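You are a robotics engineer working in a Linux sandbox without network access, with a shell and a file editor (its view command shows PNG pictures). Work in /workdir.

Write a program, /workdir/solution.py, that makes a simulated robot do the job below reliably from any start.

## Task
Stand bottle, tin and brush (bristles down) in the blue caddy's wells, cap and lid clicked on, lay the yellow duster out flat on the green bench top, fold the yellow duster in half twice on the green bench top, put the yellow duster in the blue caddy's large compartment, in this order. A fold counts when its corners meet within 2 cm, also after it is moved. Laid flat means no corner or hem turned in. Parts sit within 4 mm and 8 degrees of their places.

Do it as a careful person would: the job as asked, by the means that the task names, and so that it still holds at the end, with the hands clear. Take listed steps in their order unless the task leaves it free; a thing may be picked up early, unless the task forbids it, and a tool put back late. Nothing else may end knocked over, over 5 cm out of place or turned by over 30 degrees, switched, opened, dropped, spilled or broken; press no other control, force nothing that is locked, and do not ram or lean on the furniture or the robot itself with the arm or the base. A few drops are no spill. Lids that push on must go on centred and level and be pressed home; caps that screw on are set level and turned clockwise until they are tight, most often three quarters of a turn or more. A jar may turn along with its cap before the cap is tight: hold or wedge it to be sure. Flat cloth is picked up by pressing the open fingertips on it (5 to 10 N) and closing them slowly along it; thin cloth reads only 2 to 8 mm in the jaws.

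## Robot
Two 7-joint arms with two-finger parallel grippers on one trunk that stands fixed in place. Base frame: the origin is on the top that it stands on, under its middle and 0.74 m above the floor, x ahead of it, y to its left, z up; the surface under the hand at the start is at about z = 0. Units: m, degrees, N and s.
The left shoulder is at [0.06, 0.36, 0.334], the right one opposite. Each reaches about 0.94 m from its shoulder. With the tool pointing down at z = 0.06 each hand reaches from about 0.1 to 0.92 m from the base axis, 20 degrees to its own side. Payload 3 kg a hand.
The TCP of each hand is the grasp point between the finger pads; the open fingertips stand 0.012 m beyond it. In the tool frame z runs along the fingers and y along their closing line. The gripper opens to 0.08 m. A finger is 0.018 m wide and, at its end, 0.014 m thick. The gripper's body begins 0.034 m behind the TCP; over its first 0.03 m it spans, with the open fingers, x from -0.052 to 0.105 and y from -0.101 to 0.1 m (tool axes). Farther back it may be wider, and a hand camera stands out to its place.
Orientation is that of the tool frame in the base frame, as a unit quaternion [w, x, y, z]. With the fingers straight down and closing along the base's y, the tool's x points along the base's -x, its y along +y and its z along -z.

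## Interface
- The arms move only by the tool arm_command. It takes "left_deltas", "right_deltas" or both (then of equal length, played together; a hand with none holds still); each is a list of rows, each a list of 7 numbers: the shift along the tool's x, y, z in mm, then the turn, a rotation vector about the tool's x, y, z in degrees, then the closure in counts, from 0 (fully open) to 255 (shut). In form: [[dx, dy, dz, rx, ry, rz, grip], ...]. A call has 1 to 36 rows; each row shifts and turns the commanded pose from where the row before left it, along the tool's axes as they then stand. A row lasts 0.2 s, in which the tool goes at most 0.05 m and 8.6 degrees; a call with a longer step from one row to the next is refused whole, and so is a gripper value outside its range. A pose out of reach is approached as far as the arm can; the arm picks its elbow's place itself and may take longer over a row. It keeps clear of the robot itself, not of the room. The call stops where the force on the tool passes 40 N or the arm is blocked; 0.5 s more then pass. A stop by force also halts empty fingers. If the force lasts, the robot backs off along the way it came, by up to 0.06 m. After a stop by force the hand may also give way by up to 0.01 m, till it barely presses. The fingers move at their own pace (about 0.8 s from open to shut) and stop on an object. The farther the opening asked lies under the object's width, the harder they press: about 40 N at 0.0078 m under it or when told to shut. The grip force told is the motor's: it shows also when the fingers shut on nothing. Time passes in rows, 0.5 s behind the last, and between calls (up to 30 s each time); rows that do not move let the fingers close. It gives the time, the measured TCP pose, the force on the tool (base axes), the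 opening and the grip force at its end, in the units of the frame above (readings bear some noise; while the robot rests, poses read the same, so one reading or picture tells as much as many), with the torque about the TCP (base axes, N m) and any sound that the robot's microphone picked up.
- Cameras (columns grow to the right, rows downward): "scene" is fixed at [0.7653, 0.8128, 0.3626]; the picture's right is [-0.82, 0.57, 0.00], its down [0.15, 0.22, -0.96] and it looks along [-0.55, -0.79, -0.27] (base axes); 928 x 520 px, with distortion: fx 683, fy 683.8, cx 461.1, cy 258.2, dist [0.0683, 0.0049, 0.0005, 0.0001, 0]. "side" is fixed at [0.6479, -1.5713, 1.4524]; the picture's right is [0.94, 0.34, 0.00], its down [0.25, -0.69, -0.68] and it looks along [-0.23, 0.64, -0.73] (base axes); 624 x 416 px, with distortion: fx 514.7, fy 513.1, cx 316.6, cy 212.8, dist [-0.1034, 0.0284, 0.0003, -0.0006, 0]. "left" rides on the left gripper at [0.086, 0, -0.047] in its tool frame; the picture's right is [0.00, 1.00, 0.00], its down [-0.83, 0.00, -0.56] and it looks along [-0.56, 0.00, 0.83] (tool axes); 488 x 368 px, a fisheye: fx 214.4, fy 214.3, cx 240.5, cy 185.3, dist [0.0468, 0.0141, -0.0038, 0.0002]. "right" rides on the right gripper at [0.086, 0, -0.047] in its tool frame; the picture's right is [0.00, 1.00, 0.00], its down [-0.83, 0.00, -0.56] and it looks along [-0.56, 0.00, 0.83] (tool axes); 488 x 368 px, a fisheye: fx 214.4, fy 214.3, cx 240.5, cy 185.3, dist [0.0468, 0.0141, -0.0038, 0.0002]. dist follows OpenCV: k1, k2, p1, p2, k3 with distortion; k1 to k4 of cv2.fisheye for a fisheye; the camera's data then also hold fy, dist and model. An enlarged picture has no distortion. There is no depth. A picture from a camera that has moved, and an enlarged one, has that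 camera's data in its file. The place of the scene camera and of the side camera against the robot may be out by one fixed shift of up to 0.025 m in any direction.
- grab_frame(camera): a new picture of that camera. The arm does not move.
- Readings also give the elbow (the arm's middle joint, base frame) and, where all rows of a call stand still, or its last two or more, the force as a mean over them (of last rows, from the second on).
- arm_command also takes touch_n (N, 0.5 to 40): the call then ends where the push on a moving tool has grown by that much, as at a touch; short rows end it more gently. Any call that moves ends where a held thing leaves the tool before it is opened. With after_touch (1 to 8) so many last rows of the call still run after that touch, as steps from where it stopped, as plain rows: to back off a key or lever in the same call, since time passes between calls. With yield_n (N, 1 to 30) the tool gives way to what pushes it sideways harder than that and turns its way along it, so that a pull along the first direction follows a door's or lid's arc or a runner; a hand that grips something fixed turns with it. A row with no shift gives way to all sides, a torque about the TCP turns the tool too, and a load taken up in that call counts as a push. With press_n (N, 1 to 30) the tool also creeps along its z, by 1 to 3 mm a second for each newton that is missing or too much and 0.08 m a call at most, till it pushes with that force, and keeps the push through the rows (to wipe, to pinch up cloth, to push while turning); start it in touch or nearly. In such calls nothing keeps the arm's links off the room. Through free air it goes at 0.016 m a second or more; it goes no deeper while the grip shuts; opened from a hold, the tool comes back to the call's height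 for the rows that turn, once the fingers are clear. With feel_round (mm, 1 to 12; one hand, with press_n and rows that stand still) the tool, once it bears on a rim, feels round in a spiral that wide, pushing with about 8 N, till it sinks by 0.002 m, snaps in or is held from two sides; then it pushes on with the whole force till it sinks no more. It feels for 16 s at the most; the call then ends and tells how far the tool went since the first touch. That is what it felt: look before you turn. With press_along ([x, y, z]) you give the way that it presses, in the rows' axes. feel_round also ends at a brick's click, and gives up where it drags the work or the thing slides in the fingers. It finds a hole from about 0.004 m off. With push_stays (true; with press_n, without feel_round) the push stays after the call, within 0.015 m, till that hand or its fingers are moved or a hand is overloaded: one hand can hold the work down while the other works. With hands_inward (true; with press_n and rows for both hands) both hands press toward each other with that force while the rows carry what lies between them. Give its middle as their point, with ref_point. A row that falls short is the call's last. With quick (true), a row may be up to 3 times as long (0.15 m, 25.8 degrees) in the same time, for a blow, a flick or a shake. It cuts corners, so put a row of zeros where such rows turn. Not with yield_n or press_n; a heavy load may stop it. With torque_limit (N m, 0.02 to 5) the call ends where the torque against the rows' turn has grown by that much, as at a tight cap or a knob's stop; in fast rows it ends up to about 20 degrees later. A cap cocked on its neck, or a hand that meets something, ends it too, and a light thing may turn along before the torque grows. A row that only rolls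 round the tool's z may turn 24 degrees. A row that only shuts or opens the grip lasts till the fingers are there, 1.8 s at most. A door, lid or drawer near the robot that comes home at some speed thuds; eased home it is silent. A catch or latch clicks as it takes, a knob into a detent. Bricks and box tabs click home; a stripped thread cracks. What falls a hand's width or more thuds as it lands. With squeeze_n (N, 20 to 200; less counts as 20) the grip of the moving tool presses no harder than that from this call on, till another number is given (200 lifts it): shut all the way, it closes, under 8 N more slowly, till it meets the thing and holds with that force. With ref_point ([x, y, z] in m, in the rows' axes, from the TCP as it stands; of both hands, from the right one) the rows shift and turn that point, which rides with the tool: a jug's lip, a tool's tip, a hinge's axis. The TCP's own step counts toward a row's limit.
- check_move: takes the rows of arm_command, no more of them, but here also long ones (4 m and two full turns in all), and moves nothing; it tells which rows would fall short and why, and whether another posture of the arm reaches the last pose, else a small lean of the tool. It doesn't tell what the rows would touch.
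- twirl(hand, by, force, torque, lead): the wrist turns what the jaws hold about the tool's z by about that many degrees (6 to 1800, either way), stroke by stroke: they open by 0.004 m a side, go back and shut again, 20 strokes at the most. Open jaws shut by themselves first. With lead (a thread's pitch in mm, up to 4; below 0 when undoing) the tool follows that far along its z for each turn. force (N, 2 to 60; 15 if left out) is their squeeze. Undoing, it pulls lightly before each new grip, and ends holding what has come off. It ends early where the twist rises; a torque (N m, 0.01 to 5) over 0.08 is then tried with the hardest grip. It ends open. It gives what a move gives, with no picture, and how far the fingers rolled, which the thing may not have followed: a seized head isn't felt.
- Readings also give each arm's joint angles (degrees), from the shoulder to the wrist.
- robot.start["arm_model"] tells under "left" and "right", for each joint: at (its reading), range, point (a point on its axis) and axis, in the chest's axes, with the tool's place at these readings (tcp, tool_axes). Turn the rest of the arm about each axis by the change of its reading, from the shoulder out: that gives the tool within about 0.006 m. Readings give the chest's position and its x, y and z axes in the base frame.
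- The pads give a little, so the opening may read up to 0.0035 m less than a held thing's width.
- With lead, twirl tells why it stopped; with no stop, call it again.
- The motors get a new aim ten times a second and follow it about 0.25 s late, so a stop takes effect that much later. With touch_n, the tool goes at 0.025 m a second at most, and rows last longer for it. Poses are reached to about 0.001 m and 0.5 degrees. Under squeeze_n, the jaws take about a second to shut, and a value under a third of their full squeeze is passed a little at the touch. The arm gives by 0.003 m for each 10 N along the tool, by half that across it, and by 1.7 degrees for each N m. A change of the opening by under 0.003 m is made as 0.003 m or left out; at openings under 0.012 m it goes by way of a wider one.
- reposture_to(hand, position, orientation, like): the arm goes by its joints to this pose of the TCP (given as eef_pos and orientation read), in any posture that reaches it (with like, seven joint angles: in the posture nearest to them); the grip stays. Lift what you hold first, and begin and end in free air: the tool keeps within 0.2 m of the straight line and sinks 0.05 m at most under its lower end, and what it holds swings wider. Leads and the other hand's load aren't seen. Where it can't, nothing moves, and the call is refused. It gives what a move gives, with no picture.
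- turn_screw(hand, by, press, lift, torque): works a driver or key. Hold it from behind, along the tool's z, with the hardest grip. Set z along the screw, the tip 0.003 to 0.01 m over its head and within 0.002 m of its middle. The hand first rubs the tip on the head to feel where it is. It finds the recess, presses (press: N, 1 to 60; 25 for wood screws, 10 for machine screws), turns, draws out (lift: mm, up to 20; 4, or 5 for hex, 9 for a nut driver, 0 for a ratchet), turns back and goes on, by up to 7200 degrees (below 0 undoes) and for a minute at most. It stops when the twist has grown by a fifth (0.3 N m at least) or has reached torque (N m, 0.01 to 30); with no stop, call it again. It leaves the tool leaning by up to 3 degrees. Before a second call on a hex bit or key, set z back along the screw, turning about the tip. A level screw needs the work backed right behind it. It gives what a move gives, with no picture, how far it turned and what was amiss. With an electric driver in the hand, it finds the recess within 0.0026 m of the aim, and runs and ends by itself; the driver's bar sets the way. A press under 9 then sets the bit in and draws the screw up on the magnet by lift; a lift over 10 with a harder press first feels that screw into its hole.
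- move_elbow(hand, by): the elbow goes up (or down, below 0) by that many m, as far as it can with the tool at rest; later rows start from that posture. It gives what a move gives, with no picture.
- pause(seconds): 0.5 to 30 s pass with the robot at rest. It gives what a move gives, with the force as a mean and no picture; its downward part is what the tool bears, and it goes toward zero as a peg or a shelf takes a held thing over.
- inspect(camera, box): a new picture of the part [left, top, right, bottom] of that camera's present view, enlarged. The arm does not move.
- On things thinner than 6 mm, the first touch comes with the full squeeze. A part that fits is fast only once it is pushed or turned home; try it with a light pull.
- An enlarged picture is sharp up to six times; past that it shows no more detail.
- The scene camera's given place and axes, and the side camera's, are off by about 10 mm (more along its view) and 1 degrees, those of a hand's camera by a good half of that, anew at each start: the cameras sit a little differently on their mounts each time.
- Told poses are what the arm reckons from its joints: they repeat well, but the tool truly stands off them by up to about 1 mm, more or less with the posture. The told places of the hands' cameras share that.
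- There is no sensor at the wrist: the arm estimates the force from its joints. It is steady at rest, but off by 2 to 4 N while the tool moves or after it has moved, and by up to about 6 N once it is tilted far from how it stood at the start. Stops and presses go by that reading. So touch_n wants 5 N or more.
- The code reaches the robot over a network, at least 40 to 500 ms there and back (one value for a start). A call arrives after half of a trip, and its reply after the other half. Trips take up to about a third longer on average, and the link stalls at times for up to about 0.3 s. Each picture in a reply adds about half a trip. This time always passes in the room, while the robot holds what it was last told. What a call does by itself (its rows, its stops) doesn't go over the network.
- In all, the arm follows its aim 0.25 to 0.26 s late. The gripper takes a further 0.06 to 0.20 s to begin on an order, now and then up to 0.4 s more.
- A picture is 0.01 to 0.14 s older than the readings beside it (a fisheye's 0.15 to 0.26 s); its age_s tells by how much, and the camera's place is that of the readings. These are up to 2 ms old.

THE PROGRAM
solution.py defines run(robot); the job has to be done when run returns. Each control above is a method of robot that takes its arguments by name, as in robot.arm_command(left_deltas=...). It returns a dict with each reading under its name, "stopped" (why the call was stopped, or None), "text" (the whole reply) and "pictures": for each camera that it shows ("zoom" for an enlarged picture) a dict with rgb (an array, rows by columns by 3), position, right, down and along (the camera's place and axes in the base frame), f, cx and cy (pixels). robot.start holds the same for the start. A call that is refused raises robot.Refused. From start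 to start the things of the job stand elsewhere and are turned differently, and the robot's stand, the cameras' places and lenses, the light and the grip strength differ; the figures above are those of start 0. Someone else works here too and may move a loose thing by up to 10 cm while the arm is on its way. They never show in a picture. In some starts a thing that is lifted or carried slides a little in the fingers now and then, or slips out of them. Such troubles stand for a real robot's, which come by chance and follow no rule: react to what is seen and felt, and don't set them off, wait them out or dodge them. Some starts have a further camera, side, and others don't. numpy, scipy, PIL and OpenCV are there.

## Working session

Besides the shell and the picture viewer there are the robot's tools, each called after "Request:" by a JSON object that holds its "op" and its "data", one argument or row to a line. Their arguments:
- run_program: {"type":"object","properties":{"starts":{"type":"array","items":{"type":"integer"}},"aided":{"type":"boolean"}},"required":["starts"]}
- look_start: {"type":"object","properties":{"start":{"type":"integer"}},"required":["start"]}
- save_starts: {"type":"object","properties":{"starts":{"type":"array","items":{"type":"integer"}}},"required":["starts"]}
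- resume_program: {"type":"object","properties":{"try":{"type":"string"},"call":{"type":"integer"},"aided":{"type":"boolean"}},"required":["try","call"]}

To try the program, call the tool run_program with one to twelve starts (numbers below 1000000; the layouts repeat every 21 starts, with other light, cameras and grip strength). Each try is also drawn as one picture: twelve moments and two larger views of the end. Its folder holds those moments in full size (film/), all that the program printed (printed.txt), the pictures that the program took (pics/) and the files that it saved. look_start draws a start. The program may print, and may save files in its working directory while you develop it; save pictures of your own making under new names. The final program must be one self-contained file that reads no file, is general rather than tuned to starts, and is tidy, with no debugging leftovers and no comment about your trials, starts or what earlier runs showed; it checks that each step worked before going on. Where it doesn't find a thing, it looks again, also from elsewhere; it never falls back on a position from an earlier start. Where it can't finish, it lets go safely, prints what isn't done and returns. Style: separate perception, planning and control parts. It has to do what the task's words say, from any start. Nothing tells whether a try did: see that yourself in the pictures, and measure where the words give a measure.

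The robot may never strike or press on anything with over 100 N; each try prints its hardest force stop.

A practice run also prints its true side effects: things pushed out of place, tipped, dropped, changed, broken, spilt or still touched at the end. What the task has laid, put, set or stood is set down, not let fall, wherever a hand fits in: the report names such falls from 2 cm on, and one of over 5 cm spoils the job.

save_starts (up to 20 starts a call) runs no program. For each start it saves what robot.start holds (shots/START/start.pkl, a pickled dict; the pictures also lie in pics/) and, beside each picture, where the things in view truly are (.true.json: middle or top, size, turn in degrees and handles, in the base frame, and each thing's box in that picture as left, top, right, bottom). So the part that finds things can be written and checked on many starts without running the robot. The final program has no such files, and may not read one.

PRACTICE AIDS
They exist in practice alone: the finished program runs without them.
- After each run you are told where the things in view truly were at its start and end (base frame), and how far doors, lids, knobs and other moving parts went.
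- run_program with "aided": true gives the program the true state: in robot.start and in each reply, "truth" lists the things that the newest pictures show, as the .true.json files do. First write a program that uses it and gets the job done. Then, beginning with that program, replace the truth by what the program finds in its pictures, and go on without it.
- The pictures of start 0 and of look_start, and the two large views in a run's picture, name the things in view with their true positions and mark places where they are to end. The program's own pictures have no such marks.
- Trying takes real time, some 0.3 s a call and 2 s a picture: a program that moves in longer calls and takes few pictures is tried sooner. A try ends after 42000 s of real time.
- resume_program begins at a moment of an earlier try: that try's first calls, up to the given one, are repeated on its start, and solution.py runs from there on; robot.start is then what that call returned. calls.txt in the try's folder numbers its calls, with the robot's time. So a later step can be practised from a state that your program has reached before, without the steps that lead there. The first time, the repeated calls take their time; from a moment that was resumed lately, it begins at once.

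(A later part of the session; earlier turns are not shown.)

```bash
cd /workdir && cat src/c_plan.py
```

```text
# ======================================================================================
# Planning
# ======================================================================================

def underside(x, y, z, step=0.006):
    """Points that fill a level rectangle."""
    xs, ys = (np.linspace(*span, int((span[1] - span[0]) / step) + 2) for span in (x, y))
    return np.array([(a, b, z) for a in xs for b in ys])


HAND_BODY = np.vstack([underside((-0.026, 0.026), (-0.101, 0.101), -0.036),
                       underside((-0.033, 0.033), (-0.101, 0.101), -0.075, 0.02),
                       underside((-0.052, -0.026), (-0.02, 0.02), -0.034),
                       underside((-0.052, -0.05), (-0.02, 0.02), -0.07),
                       underside((0.072, 0.105), (-0.014, 0.014), -0.036),
                       underside((-0.05, 0.05), (-0.05, 0.05), -0.13, 0.025)])
FINGER = np.vstack([underside((-0.009, 0.009), (0.0, 0.014), 0.012), underside((-0.011, 0.011), (0.014, 0.026), -0.02)])


def hand_points(pose):
    finger = FINGER + [0, pose.gap / 2, 0]
    return pose.point + np.vstack([HAND_BODY, finger, finger * [1, -1, 1]]) @ pose.axes.T


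class Relief:
    """A height map of the things on the bench, each grown sideways by a margin."""
    CELL = 0.002
    CORNER = np.array([BENCH[0] - 0.2, BENCH[2] - 0.2])

    def __init__(self, solids, margin):
        self.heights = np.zeros((600, 800), np.float32)
        levels = [(z, points[points[:, 2] > z - 0.002]) for points in solids for z in np.unique(points[:, 2].round(3))]
        for z, points in sorted(levels, key=lambda level: level[0]):
            outline = cv2.convexHull(self.cells(points).astype(np.int32))
            cv2.fillConvexPoly(self.heights, outline, float(z))
            cv2.polylines(self.heights, [outline], True, float(z), int(2 * margin / self.CELL) + 1)

    def cells(self, points):
        return np.clip(np.round((points[:, :2] - self.CORNER) / self.CELL).astype(int), 0, (799, 599))

    def room(self, points):
        """By how much points could sink before one of them meets something."""
        column, row = self.cells(points).T
        return (points[:, 2] - self.heights[row, column]).min()


class Scene:
    """What was last seen on the bench."""

    def __init__(self, shoulders):
        self.shoulders, self.shoulder = shoulders, shoulders['right']
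        self.columns = [(point[:2], 0.07) for point in shoulders.values()] + [(np.zeros(2), 0.05)]
        self.caddy, self.duster, self.parts = None, None, {}

    def relief(self, margin, without=None):
        solids = [place.carry(PARTS[name].hull) for name, place in self.parts.items() if name != without]
        solids += [self.caddy.carry(corners(*CADDY_HALF, CADDY_RIM))]
        solids += [] if self.duster is None else [self.duster]
        return Relief(solids, margin)

    def camera_is_clear(self, pose):
        """Whether the hand's camera keeps off the arms' bases and the post between them."""
        camera = (pose.point + pose.axes @ (0.09, 0, -0.05))[:2]
        return all(length(camera - middle) > radius + 0.02 for middle, radius in self.columns)

    def crowding(self, point, hand):
        """By how much a hand is too near to the robot's own parts, or to the bench's edge."""
        gaps = [length(hand[::4, :2] - middle).min() - radius - 0.015 for middle, radius in self.columns]
        gaps += [length((point - self.shoulder)[:2]) - 0.31, 0.0 if on_bench(point, 0.05) else -0.05]
        return -sum(min(gap, 0.0) for gap in gaps)

    def easy_yaw(self, point):
        """The middle of the right hand's range of yaw at a point."""
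        return wrap(bearing(point - self.shoulder), 60) + 45


Hold = namedtuple('Hold', 'shift axes')     # a held part's frame in the hand's


def hold_of(pose, place):
    return Hold((place.point - pose.point) @ pose.axes, pose.axes.T @ place.axes)


def held_points(name, hold, pose):
    return pose.point + (hold.shift + PARTS[name].hull @ hold.axes.T) @ pose.axes.T


def grasps(name, scene):
    """Poses that take a standing part without touching its neighbours, the easiest first."""
    part, place = PARTS[name], scene.parts[name]
    relief, easy = scene.relief(0.003, name), scene.easy_yaw(place.point)
    yaws = [easy + turn_by for turn_by in (0, -25, 25, -55, 55, -85, 85, -115, -150)]
    if name == 'brush':
        yaws = sorted((wrap(place.yaw + flip, easy) for flip in (0, 180)), key=lambda yaw: abs(yaw - easy))
    for yaw in yaws:
        for pitch in (-15, -21, 0):
            pose = Pose(place.u, place.v, place.z + part.grip, yaw, pitch, 0, part.width + 0.016)
            if relief.room(hand_points(pose)) > 0.0 and scene.camera_is_clear(pose):
                yield pose


def settings(name, scene, grasp, target):
    """Poses that stand a part, taken at `grasp`, at a target; those with the least turning first."""
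    part, easy = PARTS[name], scene.easy_yaw(target.point)
    if name == 'brush':
        yaws = [wrap(grasp.yaw - scene.parts[name].yaw + target.yaw + flip, easy) for flip in (0, 180)]
    else:
        yaws = [grasp.yaw] + [wrap(target.yaw + yaw, easy) for yaw in range(0, 360, 15)]
    poses = [grasp.but(u=target.u, v=target.v, z=target.z + part.grip, yaw=yaw, gap=part.width + 0.012)
             for yaw in yaws if abs(yaw - easy) < 140]
    relief = scene.relief(0.006, name)
    return sorted(poses, key=lambda pose: abs(pose.yaw - grasp.yaw)
                  - 1e5 * min(0.0, relief.room(hand_points(pose)[:len(HAND_BODY)]) - 0.009))


def carry_route(name, scene, hold, start, end):
    """The route that carries a part lowest over the bench while the arm keeps well off the robot."""
    relief = scene.relief(0.012, name)
    side = np.cross(UP, unit((end.point - start.point) * [1, 1, 0]))
    share = np.linspace(0, 1, int(length(end.point - start.point) / 0.03) + 4)
    swerves = np.linspace(-0.18, 0.18, 25)
    bends = 6 * (swerves[:, None] - swerves) ** 2 + (np.abs(swerves[:, None] - swerves) > 0.035)
    totals, stations, choices = np.where(np.abs(swerves) < 1e-6, 0.0, 1e3), [], []
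    for done in share:
        pose = start.but(u=0.0, v=0.0, z=0.0, yaw=np.interp(done, (0.2, 0.95), (start.yaw, end.yaw)), gap=0.0)
        hand = hand_points(pose.but(gap=PARTS[name].width))
        load = np.vstack([hand, held_points(name, hold, pose)])
        points = (start.point + done * (end.point - start.point) + np.outer(swerves, side)) * [1, 1, 0]
        needs = np.array([0.014 - relief.room(load + point) for point in points])
        costs = needs + [4 * scene.crowding(point, hand + point) for point in points]
        stations.append([pose.but(u=u, v=v, z=z) for (u, v, _), z in zip(points, needs)])
        choices.append((totals + bends).argmin(axis=1))
        totals = costs + ((totals + bends).min(axis=1) if done else totals)
    lane, route = len(swerves) // 2, []
    for station, choice in zip(stations[::-1], choices[::-1]):
        route.insert(0, station[lane])
        lane = choice[lane]
    needs = np.array([pose.z for pose in route])
    needs[[0, -1]] = np.maximum(needs[[0, -1]], (start.z, end.z))
    apart = np.abs(np.arange(len(needs))[:, None] - np.arange(len(needs)))
    heights = (needs - 0.015 * np.maximum(apart - 1, 0)).max(axis=1)
    return [pose.but(z=z) for pose, z in zip(route, heights)] + [end.but(gap=0.0)]


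def free_spots(scene, near, name):
    """Bare spots of the bench with room for the hand all round, the nearest first."""
    relief = scene.relief(0.004, name)
    spots = [np.array([u, v, 0.0]) for u in np.arange(0.1, 0.8, 0.03) for v in np.arange(-0.05, 0.38, 0.03)]
    free = [spot for spot in spots if length((spot - scene.shoulder)[:2]) > 0.33
            and relief.room(spot + lathe((0.02, 0.001), (0.06, 0.001), (0.09, 0.03), (0.125, 0.03))) > 0]
    return sorted(free, key=lambda spot: length(spot - near))


# ---- the duster

# A way to lay held cloth down.  end: where the hands' middle ends;  way: the bearing that they lead it along
# profile: from the hang on, how far short of the end they are, and how high;  lean: how far the fingers point back
Lay = namedtuple('Lay', 'end way profile lean')

WHOLE = ((0.29, 0.33), (0.28, 0.285), (0.235, 0.225), (0.10, 0.08), (0.037, 0.025), (0.0, 0.0165))
HALVED = ((0.19, 0.175), (0.18, 0.14), (0.13, 0.105), (0.03, 0.035), (0.0, 0.027))
Lays = namedtuple('Lays', 'spot spreads fold')
TOWARD_LEFT = heading(135)

# The second fold: how much of the strip's end the jaws gather, and the arc (share of the way, height) that they take.
GATHER = 0.036
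ARC = ((0.02, 0.03), (0.11, 0.06), (0.29, 0.095), (0.5, 0.112), (0.72, 0.095), (0.9, 0.055), (1.0, 0.025))
# Stowing: how far short of its end the hand is, and how high, as it draws the folded duster over the caddy's wall.
OVER_WALL = ((0.30, 0.05), (0.235, 0.075), (0.135, 0.075), (0.045, 0.05), (0.0, 0.036))


def plan_lays(caddy):
    """Where the duster is laid at each step: on clear bench beside the caddy, in both hands' reach."""
    spot = np.array([np.clip(caddy.carry(corners(*CADDY_HALF, 0))[:, 0].min() - 0.19, 0.24, 0.32), 0.26])
    crease = np.array([spot[0], np.clip(caddy.carry([*COMPARTMENT, 0])[1] + 0.05, 0.32, 0.385)])
    return Lays(spot, (Lay(spot + (0, 0.135), 90, WHOLE, 0), Lay(spot - (0, 0.135), -90, WHOLE, 0)),
                Lay(crease, 90, HALVED, 25))


def tip_drop(pitch):
    """How far the fingertips reach below the grasp point."""
    return 0.012 * np.cos(np.radians(pitch)) + 0.009 * abs(np.sin(np.radians(pitch)))


def wrist_bend(pose, shoulder):
    """About how far the wrist is bent at a pose on the bench.  A straight wrist misreads forces."""
    away, lean = (pose.point - shoulder)[:2], np.degrees(pose.axes[:2, 2])
    return np.hypot(max(112 * (length(away) - 0.35) - 1.4 * lean @ unit(away), 0), lean @ left_of(unit(away)))


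def hands_are_clear(poses):
    return len(poses) < 2 or cKDTree(hand_points(poses['left'])).query(hand_points(poses['right']))[0].min() > 0.010


def share_out(scene, *poses, hands=('right', 'left')):
    """Gives each pose to the hand on its side, leaning so that the wrists are bent and the hands
    keep apart, with the fingertips just off the cloth.  None if the hands would meet."""
    leans = []
    for hand, pose in zip(hands, sorted(poses, key=lambda pose: pose.point[:2] @ TOWARD_LEFT)):
        yaw = wrap(pose.yaw, 135 if hand == 'right' else -45)
        options = [pose.but(z=pose.z + tip_drop(pitch), yaw=yaw, pitch=pitch) for pitch in (0, 5, -5, 10, -10, 15, -15)]
        leans.append([(abs(option.pitch - 1) + 4 * max(0, 15 - wrist_bend(option, scene.shoulders[hand])), option)
                      for option in options])
    choices = sorted(product(*leans), key=lambda choice: sum(cost for cost, _ in choice))
    return next(filter(hands_are_clear, (dict(zip(hands, [pose for _, pose in choice])) for choice in choices)), None)


def pinch_at(point, facing, gap, z=0.004):
    """A pinch whose jaws close across the direction that the back of the hand faces."""
    return Pose(point[0], point[1], z, bearing(facing), 0.0, 0.0, gap)


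def tip_pinch(tip, toward, inset):
    """A square corner is taken by the hem that leads toward the other hand, a narrow tip across its width."""
    if tip.angle < 75:
        inward = unit(tip.legs.sum(axis=0))
        return pinch_at(tip.point + 0.015 * inward, inward, 0.06)
    hem, other = sorted(tip.legs, key=lambda leg: -leg @ toward)
    hem = unit(toward) if inset > 0.02 else hem
    inward = left_of(hem) * np.sign(left_of(hem) @ other)
    return pinch_at(tip.point + inset * hem + 0.012 * inward, hem, 0.05)


def spreading_grips(scene, outline, led):
    """Pinches to hang the duster from, each with the spacing for the hang: first the two ends of a
    straight hem, then two tips that stick out of the heap, and last any one part that sticks out.
    What trailed when the duster was last led along the bench is likelier to be a hem than a crease."""
    middle, options = middle_of(outline), []
    if in_caddy(np.append(middle, 0), scene.caddy):
        yield share_out(scene, pinch_at(middle, heading(scene.caddy.yaw + 90), 0.05, 0.012)), 0.0
    for a, b in combinations(find_tips(outline), 2):
        span, lead = b.point - a.point, 150 * ((a.point + b.point) / 2 - middle) @ led
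        in_line = min((a.legs @ unit(span)).max(), -(b.legs @ unit(span)).min()) > 0.95
        flaw = abs(a.angle - 90) + abs(b.angle - 90)
        if in_line and flaw < 30 and 0.85 < length(span) / DUSTER_SIDE < 1.05:
            options.append((flaw + lead + 0.4 * abs(wrap(bearing(span), 0, 180)), a, b, 0.04, None))
        elif 0.1 < length(span) < 1.05 * DUSTER_SIDE:
            cost = sum(500 - 1000 * length(tip.point - middle) + 2 * max(0, tip.angle - 92) for tip in (a, b))
            options.append((cost + lead, a, b, 0.013, 0.25))
    for _, a, b, inset, spacing in sorted(options, key=lambda option: option[0]):
        grips = share_out(scene, tip_pinch(a, b.point - a.point, inset), tip_pinch(b, a.point - b.point, inset))
        if grips:
            yield grips, spacing
    for point in (outline[np.argmax(length(outline - middle))], outline[np.argmax(outline[:, 0])]):
        inward = unit(middle - point)
        yield share_out(scene, pinch_at(point + 0.02 * inward, inward, 0.06)), 0.0


def is_spread(quad):
    """Whether the duster lies open, though a hem may stand up or a corner be turned in."""
    return quad.sides.min() > 0.84 * DUSTER_SIDE and quad.dent < 0.02


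def is_flat(quad):
    return quad.sides.min() > 0.953 * DUSTER_SIDE and quad.dent < 0.008


def lies_handy(quad, spot):
    """Whether the duster lies near a spot and about square to the bench."""
    return length(quad.corners.mean(axis=0) - spot) < 0.08 and abs(bearing(quad.corners[1] - quad.corners[0])) < 15


def is_folded(quad, times):
    """Whether the outline is that of the duster folded in half so many times, with no layer sticking out."""
    whole = DUSTER_SIDE * np.array([1.0 if times == 1 else 0.5, 0.5] * 2)
    return quad.dent < 0.012 and np.abs(quad.sides - whole).max() < 0.013


def in_compartment(outline, caddy):
    inside = (outline - caddy.point[:2]) @ caddy.axes[:2, :2] - COMPARTMENT
    return (np.abs(inside).max(axis=0) < COMPARTMENT_HALF).all()


def skew(quad):
    """By how much the first diagonal is longer than the second."""
    return length(quad.corners[2] - quad.corners[0]) - length(quad.corners[3] - quad.corners[1])


def corner_strokes(scene, quad, strokes):
    """For each hand, where its shut fingertips rest on one of the given corners, and that corner's stroke."""
    plan = {}
    for corner, stroke in strokes.items():
        outward = unit(quad.corners[corner] - quad.corners[corner - 2])
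        hand, point = 'left' if outward[0] < 0 else 'right', quad.corners[corner] - 0.035 * outward
        away, pitch = point - scene.shoulders[hand][:2], 5 if hand == 'left' else 15
        plan[hand] = Pose(*point, 0.004 + tip_drop(pitch), bearing(away), pitch, 0, 0.0), stroke
    return plan


def smoothing_strokes(scene, quad, led):
    """Strokes that draw the duster away from the hem that it was led by, so that this hem unrolls."""
    room = BENCH[3] + 0.005 - quad.corners[:, 1].max() if led[1] < 0 else np.inf
    stroke = -led * min(0.018 + DUSTER_SIDE - quad.sides.min(), 0.06, max(room, 0.01))
    return corner_strokes(scene, quad, {corner: stroke for corner in np.argsort(quad.corners @ led)[:2]})


def squaring_strokes(scene, quad):
    """Strokes that stretch the shorter diagonal."""
    stretch = 0.001 + 0.45 * abs(skew(quad))
    return corner_strokes(scene, quad, {corner: stretch * unit(quad.corners[corner] - quad.corners[corner - 2])
                                        for corner in ((1, 3) if skew(quad) > 0 else (0, 2))})


def crease_grips(scene, quad, way):
    """Pinches at the middles of two opposite hems, which hang the duster folded in half.  The half that
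    is laid underneath takes the longer way round the fold, so they are shifted toward the other half."""
    a, b = (np.mean(side_toward(quad, way + side), axis=0) - 0.003 * heading(way) for side in (-90, 90))
    along = unit(b - a)
    return share_out(scene, pinch_at(a + 0.021 * along, along, 0.04), pinch_at(b - 0.021 * along, -along, 0.04))


def edge_pinch(edge, inward, facing, depth, z):
    """A pinch with one finger on the cloth and the other, tilted down to the bench, just beside its edge."""
    gap = depth + 0.006
    pinch = pinch_at(edge + (depth - gap / 2) * inward, facing, gap, z)
    return pinch.but(roll=-2.7 * np.sign(left_of(facing) @ inward))


def strip_end(outline, ends, outward):
    """The two points of the once folded duster's end that lie just inside its hems and its crease,
    given about where the corners of that end are."""
    points = []
    for corner, side, inset in zip(ends, (-1, 1), (0.020, 0.014)):
        near = outline[length(outline - corner) < max(0.04, 0.025 + length(outline - corner).min())]
        across = side * unit(ends[1] - ends[0])
        line = corner + (((near - corner) @ across).max() - inset) * across
        points.append(crossing(near, line, outward)[1])
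    return np.array(points)


def end_grips(scene, outline, ends, along):
    """Pinches that gather both layers at the end of the once folded duster."""
    hems, crease = strip_end(outline, ends, -along)
    return share_out(scene, edge_pinch(hems, along, -left_of(along), GATHER, 0.006),
                     edge_pinch(crease, along, left_of(along), GATHER, 0.006))


def folding_paths(held, far_end):
    """The hands' arcs that bring the gathered end down on the far one.  It is led a little past,
    since the upper half falls back when the folded duster is drawn along."""
    across = unit(far_end[1] - far_end[0])
    span = (held['left'].point - held['right'].point)[:2]
    first = far_end[0] - (GATHER - 0.003) * left_of(across)
    goals, swing = {'right': first, 'left': first + length(span) * across}, bearing(across) - bearing(span)
    return {hand: [pose.shifted(*share * (goals[hand] - pose.point[:2])).but(
                z=z, yaw=pose.yaw + share * swing, roll=(1 - share) * pose.roll) for share, z in ARC]
            for hand, pose in held.items()}


def ironing_path(pose, along):
    """From where a hand set the gathered end down: it opens to give the pleat room, then strokes and presses it flat."""
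    opening = [pose.shifted(*gap / 2 * along).but(gap=gap) for gap in (0.015, 0.03, 0.045)]
    behind, on_end = (pose.shifted(*way * along).but(gap=0.0, z=tip_drop(pose.pitch)) for way in (-0.015, GATHER - 0.012))
    return [*opening, opening[-1].but(z=0.06), behind.but(z=0.06), behind.but(z=0.06), behind.shifted(dz=0.012),
            on_end.shifted(dz=0.011), *[on_end.shifted(dz=0.0025)] * 10, on_end.but(z=0.06)]


def bundle_grip(scene, outline, quad):
    """A pinch that gathers the twice folded duster's last crease, far from the loose corners, and the way that it sweeps."""
    hems, closed = side_toward(quad, 0)
    inward = left_of(unit(closed - hems))
    edge, _ = crossing(outline, closed - 0.034 * unit(closed - hems), inward)
    return share_out(scene, edge_pinch(edge, inward, closed - hems, 0.032, 0.009)), inward


def stowing_path(held, caddy):
    """Draws the folded duster over the caddy's wall, keeping its loose corners on the ground as long as may be."""
    way, end = heading(caddy.yaw), caddy.carry([COMPARTMENT[0] + 0.060, COMPARTMENT[1] + 0.032, 0])[:2]
    to_go, yaw = (end - held.point[:2]) @ way, np.clip(held.yaw, caddy.yaw + 84, caddy.yaw + 92)
    return [held.shifted(*0.004 * way).but(z=0.03)] + [
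        Pose(*(end - short * way), z, yaw, 5, -25, 0.0) for short, z in OVER_WALL if short < max(to_go - 0.01, 0.14)]


def laying_paths(scene, held, spacing, lay):
    """The hands' paths up to the hang, and from there down to where the cloth lies."""
    across = wrap(lay.way + 90, 135, 180)
    points = np.array([held[hand].point[:2] for hand in held])
    span = held['left'].point - held['right'].point if len(held) == 2 else np.zeros(2)
    before = np.array([*points.mean(axis=0), wrap(bearing(span), 135), length(span[:2])])
    after = np.array([*(lay.end - lay.profile[0][0] * heading(lay.way)), across,
                      before[3] + 0.003 if spacing is None else spacing])
    up, down = {}, {}
    for hand, pose in held.items():
        side, yaw = (0.5, across - 180) if hand == 'left' else (-0.5, across)
        pitch, roll = pose.pitch, lay.lean * np.sin(np.radians(lay.way - yaw))
        if lay.profile is WHOLE:
            last = pinch_at(lay.end + side * after[3] * heading(across), heading(yaw), 0.0)
            pitch = share_out(scene, last, hands=[hand])[hand].pitch
        up[hand] = [pose.but(z=0.06)]
        for done in (0.25, 0.5, 0.75, 1.0):
            u, v, angle, apart = before + done * (after - before)
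            up[hand].append(Pose(*(np.array([u, v]) + side * apart * heading(angle)),
                                 np.interp(done, (0, 0.5), (0.06, lay.profile[0][1])), pose.yaw + done * (yaw - pose.yaw),
                                 *[np.interp(done, (0.25, 1), ends) for ends in ((pose.pitch, pitch), (0, roll))], 0.0))
        down[hand] = [up[hand][-1].shifted(*(lay.profile[0][0] - short) * heading(lay.way)).but(z=z)
                      for short, z in lay.profile[1:]]
    return up, down
```

```bash
cd /workdir && cat src/d_control.py
```

```text
# ======================================================================================
# Control
# ======================================================================================

ROW_TIME = 0.2
Pace = namedtuple('Pace', 'speed spin quick')        # m/s, degrees/s, whether rows are quick ones
FAST, BRISK = Pace(0.40, 90, True), Pace(0.23, 41, False)
STEADY, GENTLE, SLOW = Pace(0.14, 41, False), Pace(0.10, 30, False), Pace(0.025, 10, False)


class Arms:
    """Moves the hands through lists of poses and keeps the newest readings."""

    def __init__(self, robot):
        self.robot = robot
        self.state = robot.start
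        self.model = robot.start['arm_model']
        self.chest = np.array(robot.start['chest position'])
        self.aim = {hand: Pose(0, 0, 0, 45, gap=self.gap(hand)) for hand in HANDS}
        self.sounds = ''

    def gap(self, hand):
        return self.state[hand + '_finger_gap']

    def force(self, hand):
        return TO_BENCH @ self.state[hand + '_contact_force']

    def shoulder(self, hand):
        return TO_BENCH @ (self.chest + self.model[hand]['point'][0])

    def stands_easy(self, hand):
        """Whether the elbow is up and the upper arm untwisted, which keeps the arms apart."""
        return self.state[hand + '_elbow'][2] > 0.58 and abs(self.state[hand + '_joint angles'][2]) < 22

    def pose(self, hand):
        w, x, y, z = self.state[hand + '_orientation']
        axes = TO_BENCH @ Rotation.from_quat([x, y, z, w]).as_matrix() @ FINGERS_DOWN
        yaw, roll, pitch = Rotation.from_matrix(axes).as_euler('ZXY', degrees=True)
        aim = self.aim[hand]
        return Pose(*TO_BENCH @ self.state[hand + '_eef_pos'], wrap(yaw, aim.yaw), pitch, -roll, aim.gap)

    def rows(self, paths, pace):
        """Rows that lead each hand through its poses, the hands reaching them together."""
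        paths = {hand: np.array([self.pose(hand), *(path if isinstance(path, list) else [path])])
                 for hand, path in paths.items()}
        spans = np.array([np.diff(path, axis=0) for path in paths.values()])
        times = np.maximum(length(spans[..., :3]) / pace.speed, np.abs(spans[..., 3:6]).sum(axis=-1) / pace.spin)
        counts = np.maximum(np.ceil(times.max(axis=0) / ROW_TIME - 1e-6), 1).astype(int)
        rows = {hand: [] for hand in paths}
        for hand, path in paths.items():
            for start, end, count in zip(path, path[1:], counts):
                poses = [Pose(*values) for values in np.linspace(start, end, count + 1)]
                for a, b in zip(poses, poses[1:]):
                    shift = 1000 * (b.point - a.point) @ a.axes
                    spin = Rotation.from_matrix(a.axes.T @ b.axes).as_rotvec(degrees=True)
                    rows[hand].append(np.round([*shift, *spin, 255 * np.clip(1 - end[6] / 0.08, 0, 1)], 4).tolist())
        return rows

    def play(self, rows, **options):
        """Plays rows; False if they were cut short."""
        for first in range(0, len(next(iter(rows.values()))), 36):
            self.note(self.robot.arm_command(**{hand + '_deltas': rows[hand][first:first + 36] for hand in rows},
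                                             **options))
            if self.state['stopped'] or any('out of reach' in key for key in self.state):
                return False
        return True

    def note(self, reply):
        self.state = reply
        self.sounds += str(reply.get('heard', ''))

    def move(self, paths, pace=BRISK, rest=0, **options):
        """Leads hands through poses and lets them rest for so many rows; False if stopped."""
        rows = self.rows(paths, pace)
        for hand, path in paths.items():
            rows[hand] += [[0, 0, 0, 0, 0, 0, rows[hand][-1][6]]] * rest
            self.aim[hand] = path[-1] if isinstance(path, list) else path
        return self.play(rows, **(dict(quick=True) if pace.quick else {}), **options)

    def can_move(self, paths):
        rows = self.rows(paths, Pace(0.5, 100, True))
        reply = self.robot.check_move(**{hand + '_deltas': rows[hand][:36] for hand in rows})
        return 'fall short' not in reply['text']

    def grip(self, hand, gap):
        self.move({hand: self.pose(hand).but(gap=gap)})

    def press(self, hand, force, rows, **options):
        """Presses straight down, however the hand leans."""
        pose = self.pose(hand)
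        return self.move({hand: pose}, rest=rows - 1, press_n=force, press_along=(-UP @ pose.axes).tolist(), **options)

    def pinch(self, hands, force, sweep=(0.0, 0.0)):
        """Presses the open fingertips on cloth and closes them along it; with `sweep`, one finger stays
        where it is while the other closes that way.  False if a hand got nothing."""
        paths, sweep = {}, np.array(sweep)
        for hand in hands:
            pose = self.pose(hand)
            gaps = np.linspace(pose.gap, 0.015, int(max(self.aim[hand].gap for hand in hands) / 0.009) + 1)
            paths[hand] = [pose] * 3 + [pose.but(gap=gap).shifted(*(pose.gap - gap) / 2 * sweep).shifted(0.0003 * (i % 2))
                                        for i, gap in enumerate(gaps)][1:]
        self.move(paths, press_n=force)
        self.move({hand: self.pose(hand).but(gap=0.0).shifted(*0.005 * sweep, 0.001) for hand in hands})
        return all(self.gap(hand) < 0.014 for hand in hands) and self.hold_cloth(hands)

    def hold_cloth(self, hands):
        return all(self.gap(hand) > 0.0008 for hand in hands)

    def swing(self, hand, pose, joints):
        """Goes to a pose by the joints, into the posture nearest to the given one."""
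        x, y, z, w = Rotation.from_matrix(TO_BENCH.T @ pose.axes).as_quat()
        try:
            self.note(self.robot.reposture_to(hand=hand, position=(pose.point @ TO_BENCH).tolist(),
                                              orientation=[w, x, y, z], like=[float(q) for q in joints]))
        except self.robot.Refused:
            return False
        self.aim[hand] = pose.but(gap=self.aim[hand].gap)
        return not self.state['stopped']

    def swing_out(self, hand, pose, elbow=30):
        """Goes to a pose with the elbow swung outward, away from the post between the arms."""
        side = 1 if hand == 'right' else -1
        toward = bearing(pose.point - self.shoulder(hand))
        wrist = side * (toward - pose.yaw) + 0.4 * elbow
        return self.swing(hand, pose, [side * (toward - 45) - elbow, 20, elbow, 130, -0.7 * elbow, 40, wrist])


class Eye:
    """The right hand's camera."""

    def __init__(self, robot, arms):
        self.robot, self.arms = robot, arms
        self.mount, self.cast = np.zeros(6), np.zeros(2)
        self.lens = Picture(robot.start['pictures']['right'], self.mount)
        pose = arms.pose('right')
        self.offset, self.attitude = (self.lens.origin - pose.point) @ pose.axes, pose.axes.T @ self.lens.axes

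    def over(self, u, v, z, yaw, pitch=20.0):
        """The hand's pose that puts the camera at a point."""
        return Pose(*(np.array([u, v, z]) - Pose(0, 0, 0, yaw, pitch).axes @ self.offset), yaw, pitch)

    def look(self):
        return Picture(self.robot.grab_frame(camera='right')['pictures']['right'], self.mount, self.cast)

    def zoom(self, point, radius):
        """An enlarged picture of a ball about a point."""
        pose = self.arms.pose('right')
        self.lens.told_origin, self.lens.told_axes = pose.point + pose.axes @ self.offset, pose.axes @ self.attitude
        self.lens.remount(self.mount)
        size = np.array(self.lens.rgb.shape[1::-1])
        half = np.clip(np.arctan(radius / length(point - self.lens.origin)) * self.lens.focal[0], 30, 150)
        middle = np.clip(self.lens.project(np.array(point)), half, size - half)
        box = [int(x) for x in (*(middle - half), *(middle + half))]
        return Picture(self.robot.inspect(camera='right', box=box)['pictures']['zoom'], self.mount, self.cast)
```

```bash
cd /workdir && cat src/e_job.py
```

```text
# ======================================================================================
# The job
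# ======================================================================================

class Stuck(Exception):
    """A step that can't be finished."""


class Station:
    """The robot at its bench: finds things and keeps track of them."""
    PARKED = Pose(-0.125, 0.75, 0.293, 0, 5), (45, -40, -70, 135, -45, 70, -45)
    LOOKOUTS = ((0.40, 0.20, 0.42, 100), (0.12, 0.20, 0.36, 150), (0.62, 0.10, 0.42, 60), (0.50, -0.10, 0.42, 20))

    def __init__(self, robot):
        self.arms = Arms(robot)
        self.eye = Eye(robot, self.arms)
        self.scene = Scene({hand: self.arms.shoulder(hand) for hand in HANDS})

    @property
    def here(self):
        return self.arms.pose('right')

    def go(self, path, pace=BRISK, **options):
        return self.arms.move({'right': path}, pace, **options)

    def rise(self, z=0.16):
        return self.here.z > z - 0.01 or self.go(self.here.but(z=z), FAST)

    def travel(self, pose):
        """Takes the empty right hand to a pose in free air."""
        self.rise()
        path = [pose.but(z=max(pose.z, 0.16)), pose]
        return self.go(path, FAST, rest=1) or (self.arms.swing_out('right', path[0]) and self.go(pose, rest=1))

    def stage(self, point, anew=False):
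        """Puts the hand short of a point, in an easy posture and with the point in the camera's view."""
        yaw = self.scene.easy_yaw(point)
        u, v = point[:2] - (0.12 if point[0] < 0.15 else 0.0) * heading(yaw)
        self.rise()
        if anew or length(self.here.point[:2] - (u, v)) > 0.2:
            self.arms.swing_out('right', Pose(u, max(v, 0.2) if u < 0.15 else v, 0.17, yaw, -15), 35)

    def lookouts(self):
        for lookout in self.LOOKOUTS:
            if self.travel(self.eye.over(*lookout)):
                yield self.eye.look()

    def get_ready(self):
        """Clears the left arm away, finds the caddy and calibrates the hand's camera on it."""
        self.arms.swing('left', *self.PARKED)
        for overview in self.lookouts():
            self.eye.cast = overview.cast = bench_tint(overview)
            caddy = find_caddy(overview)
            if caddy is None:
                continue
            well, pictures = seat_of('tin', caddy).point + 0.016 * UP, [overview]
            for turn_by in (-90, 0, 90):
                self.travel(Pose(well[0], well[1], 0.16, self.scene.easy_yaw(well) + turn_by, -8))
                pictures += [self.eye.look(), self.eye.zoom(well, 0.11)]
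            self.eye.mount, self.scene.caddy, misfit = calibrate(pictures, caddy)
            if misfit < 0.0005:
                self.scene.parts = see_parts(overview, PARTS, self.scene.caddy)
                self.note_heap(overview)
                return
        raise Stuck('the caddy was not found')

    def note_heap(self, picture):
        outline = duster_outline(picture, 0.01)
        if outline is not None:
            middle = middle_of(outline)
            self.scene.duster = np.vstack([np.insert(middle + share * (outline - middle), 2, z, axis=1)
                                           for share, z in ((1.0, 0.03), (0.7, 0.07))])

    def update_caddy(self, picture):
        """Follows the caddy in a picture; False if it is no longer about where it was."""
        caddy = track_caddy(picture, self.scene.caddy)
        if caddy is None:
            rough = find_caddy(picture)
            caddy = rough and track_caddy(picture, rough)
        if caddy is not None:
            for name, place in self.scene.parts.items():
                if in_caddy(place.point, self.scene.caddy):
                    point = caddy.carry((place.point - self.scene.caddy.point) @ self.scene.caddy.axes)
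                    self.scene.parts[name] = Place(*point, place.yaw + caddy.yaw - self.scene.caddy.yaw, *place[4:])
            self.scene.caddy = caddy
        return caddy is not None

    def see(self, name, picture):
        """Notes a part's place from a picture; False if it doesn't show."""
        seen = see_parts(picture, [name], self.scene.caddy)
        self.scene.parts.update(seen)
        return bool(seen)

    def search(self, name):
        """Looks for a part, first from where the hand is and then all over the bench."""
        if self.see(name, self.eye.look()):
            return
        for picture in self.lookouts():
            self.update_caddy(picture)
            if self.see(name, picture):
                return
        raise Stuck(f'the {name} was not found')


class Packer:
    """Stands the parts in the caddy and clicks the cap and the lid on."""

    def __init__(self, station):
        self.station, self.arms, self.eye, self.scene = station, station.arms, station.eye, station.scene
        self.go = station.go

    def pack(self, name):
        for _ in range(6):
            if name not in self.scene.parts:
                self.station.search(name)
            grasp = self.approach(name)
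            if grasp and self.pick(name, grasp) and self.seat(name, grasp) and self.is_seated(name):
                return
        raise Stuck(f'the {name} could not be put in its place')

    def hover(self, name, grasp):
        top = self.scene.parts[name].carry(PARTS[name].hull)[:, 2].max()
        return grasp.but(z=top + 0.045)

    def approach(self, name):
        """Brings the hand over a part and sights it from there.  Returns the grasp, or None."""
        for attempt in range(3):
            self.station.stage(self.scene.parts[name].point, anew=attempt == 1)
            self.station.see(name, self.eye.look())
            grasp = next((grasp for grasp in islice(grasps(name, self.scene), 6 * (attempt + 1)) if self.arms.can_move(
                {'right': [grasp.but(z=0.15), self.hover(name, grasp), grasp]})), None)
            if grasp is None:
                continue
            hover = self.hover(name, grasp)
            self.go([hover.but(z=max(hover.z + 0.02, 0.12)), hover], rest=1)
            if not self.station.see(name, self.eye.zoom(grasp.point - 0.01 * UP, 0.07)):
                break
            place = self.scene.parts[name]
            if place.upright and length((place.point - grasp.point)[:2]) < 0.02:
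                yaw = wrap(place.yaw, grasp.yaw, 180) if name == 'brush' else grasp.yaw
                return grasp.but(u=place.u, v=place.v, z=place.z + PARTS[name].grip, yaw=yaw)
        del self.scene.parts[name]
        self.station.rise()
        return None

    def holds(self, name):
        return -0.005 < self.arms.gap('right') - PARTS[name].width < 0.003

    def pick(self, name, grasp):
        shut = grasp.but(gap=0.0)
        if (self.go([grasp.but(z=self.station.here.z), grasp], STEADY)
                and self.go([shut, shut.shifted(dz=0.012)], STEADY) and self.holds(name)):
            return True
        return self.let_go(name)

    def let_go(self, name, lost=True):
        """Opens the jaws and lifts the hand clear."""
        here = self.station.here.but(gap=min(0.08, PARTS[name].width + 0.012))
        self.go([here, here.but(z=max(here.z + 0.06, 0.16))], rest=1)
        if lost:
            self.scene.parts.pop(name, None)
        return False

    def carry(self, name, grasp, target, height):
        """Carries the held part until its foot is at a height over a target.  Returns the pose that sets it there."""
        hold = hold_of(grasp, self.scene.parts[name])
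        options = settings(name, self.scene, grasp, target)[:3]
        for lift in (0.0, 0.04, 0.1):
            for setting in options:
                above = setting.shifted(dz=height - target.z)
                route = carry_route(name, self.scene, hold, self.station.here, above)
                route = [pose.shifted(dz=lift) for pose in route[:-1]] + route[-1:]
                if self.arms.can_move({'right': route + [setting]}):
                    return setting if self.go(route, STEADY, rest=1) and self.holds(name) else None
        return None

    def seat(self, name, grasp):
        """Carries the held part to its seat, puts it in and lets go."""
        part = PARTS[name]
        setting = self.carry(name, grasp, seat_of(name, self.scene.caddy), part.mouth + 0.022)
        for nudge in (0.0, 0.0025, -0.0025):
            if setting is None or not self.holds(name):
                return self.let_go(name)
            before = seat_of(name, self.scene.caddy)
            self.station.update_caddy(self.eye.look())
            seat = seat_of(name, self.scene.caddy)
            setting = setting.but(u=seat.u, v=seat.v, yaw=setting.yaw + seat.yaw - before.yaw, gap=0.0)
            aim = setting.shifted(*nudge * heading(setting.yaw))
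            self.arms.sounds = ''
            self.go([aim.but(z=self.station.here.z), aim.shifted(dz=part.mouth - part.seat + 0.008)], STEADY)
            self.go(aim.shifted(dz=-0.004), SLOW, touch_n=8)
            if part.host:
                for force in (15, 28):
                    if 'snap' not in self.arms.sounds and self.station.here.z < aim.z + 0.014:
                        self.arms.press('right', force, 5)
            if self.station.here.z < aim.z + 0.009:
                self.scene.parts[name] = seat
                self.let_go(name, lost=False)
                return True
            self.go(aim.shifted(dz=part.mouth - part.seat + 0.022), rest=1)
        return self.put_by(name, grasp)

    def put_by(self, name, grasp):
        """Stands the held part on the bare bench, to be taken afresh."""
        spot = free_spots(self.scene, self.station.here.point, name)[0]
        setting = self.carry(name, grasp, Place(*spot, self.scene.caddy.yaw), 0.012)
        if setting:
            self.go(setting.but(gap=0.0).shifted(dz=-0.004), SLOW, touch_n=6)
        return self.let_go(name)

    def is_seated(self, name):
        self.station.update_caddy(self.eye.look())
        seat = seat_of(name, self.scene.caddy)
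        del self.scene.parts[name]
        if not (self.station.see(name, self.eye.zoom(seat.point + 0.03 * UP, 0.07))
                or self.station.see(name, self.eye.look())):
            return False
        return self.scene.parts[name].upright and length(self.scene.parts[name].point - seat.point) < 0.004
```

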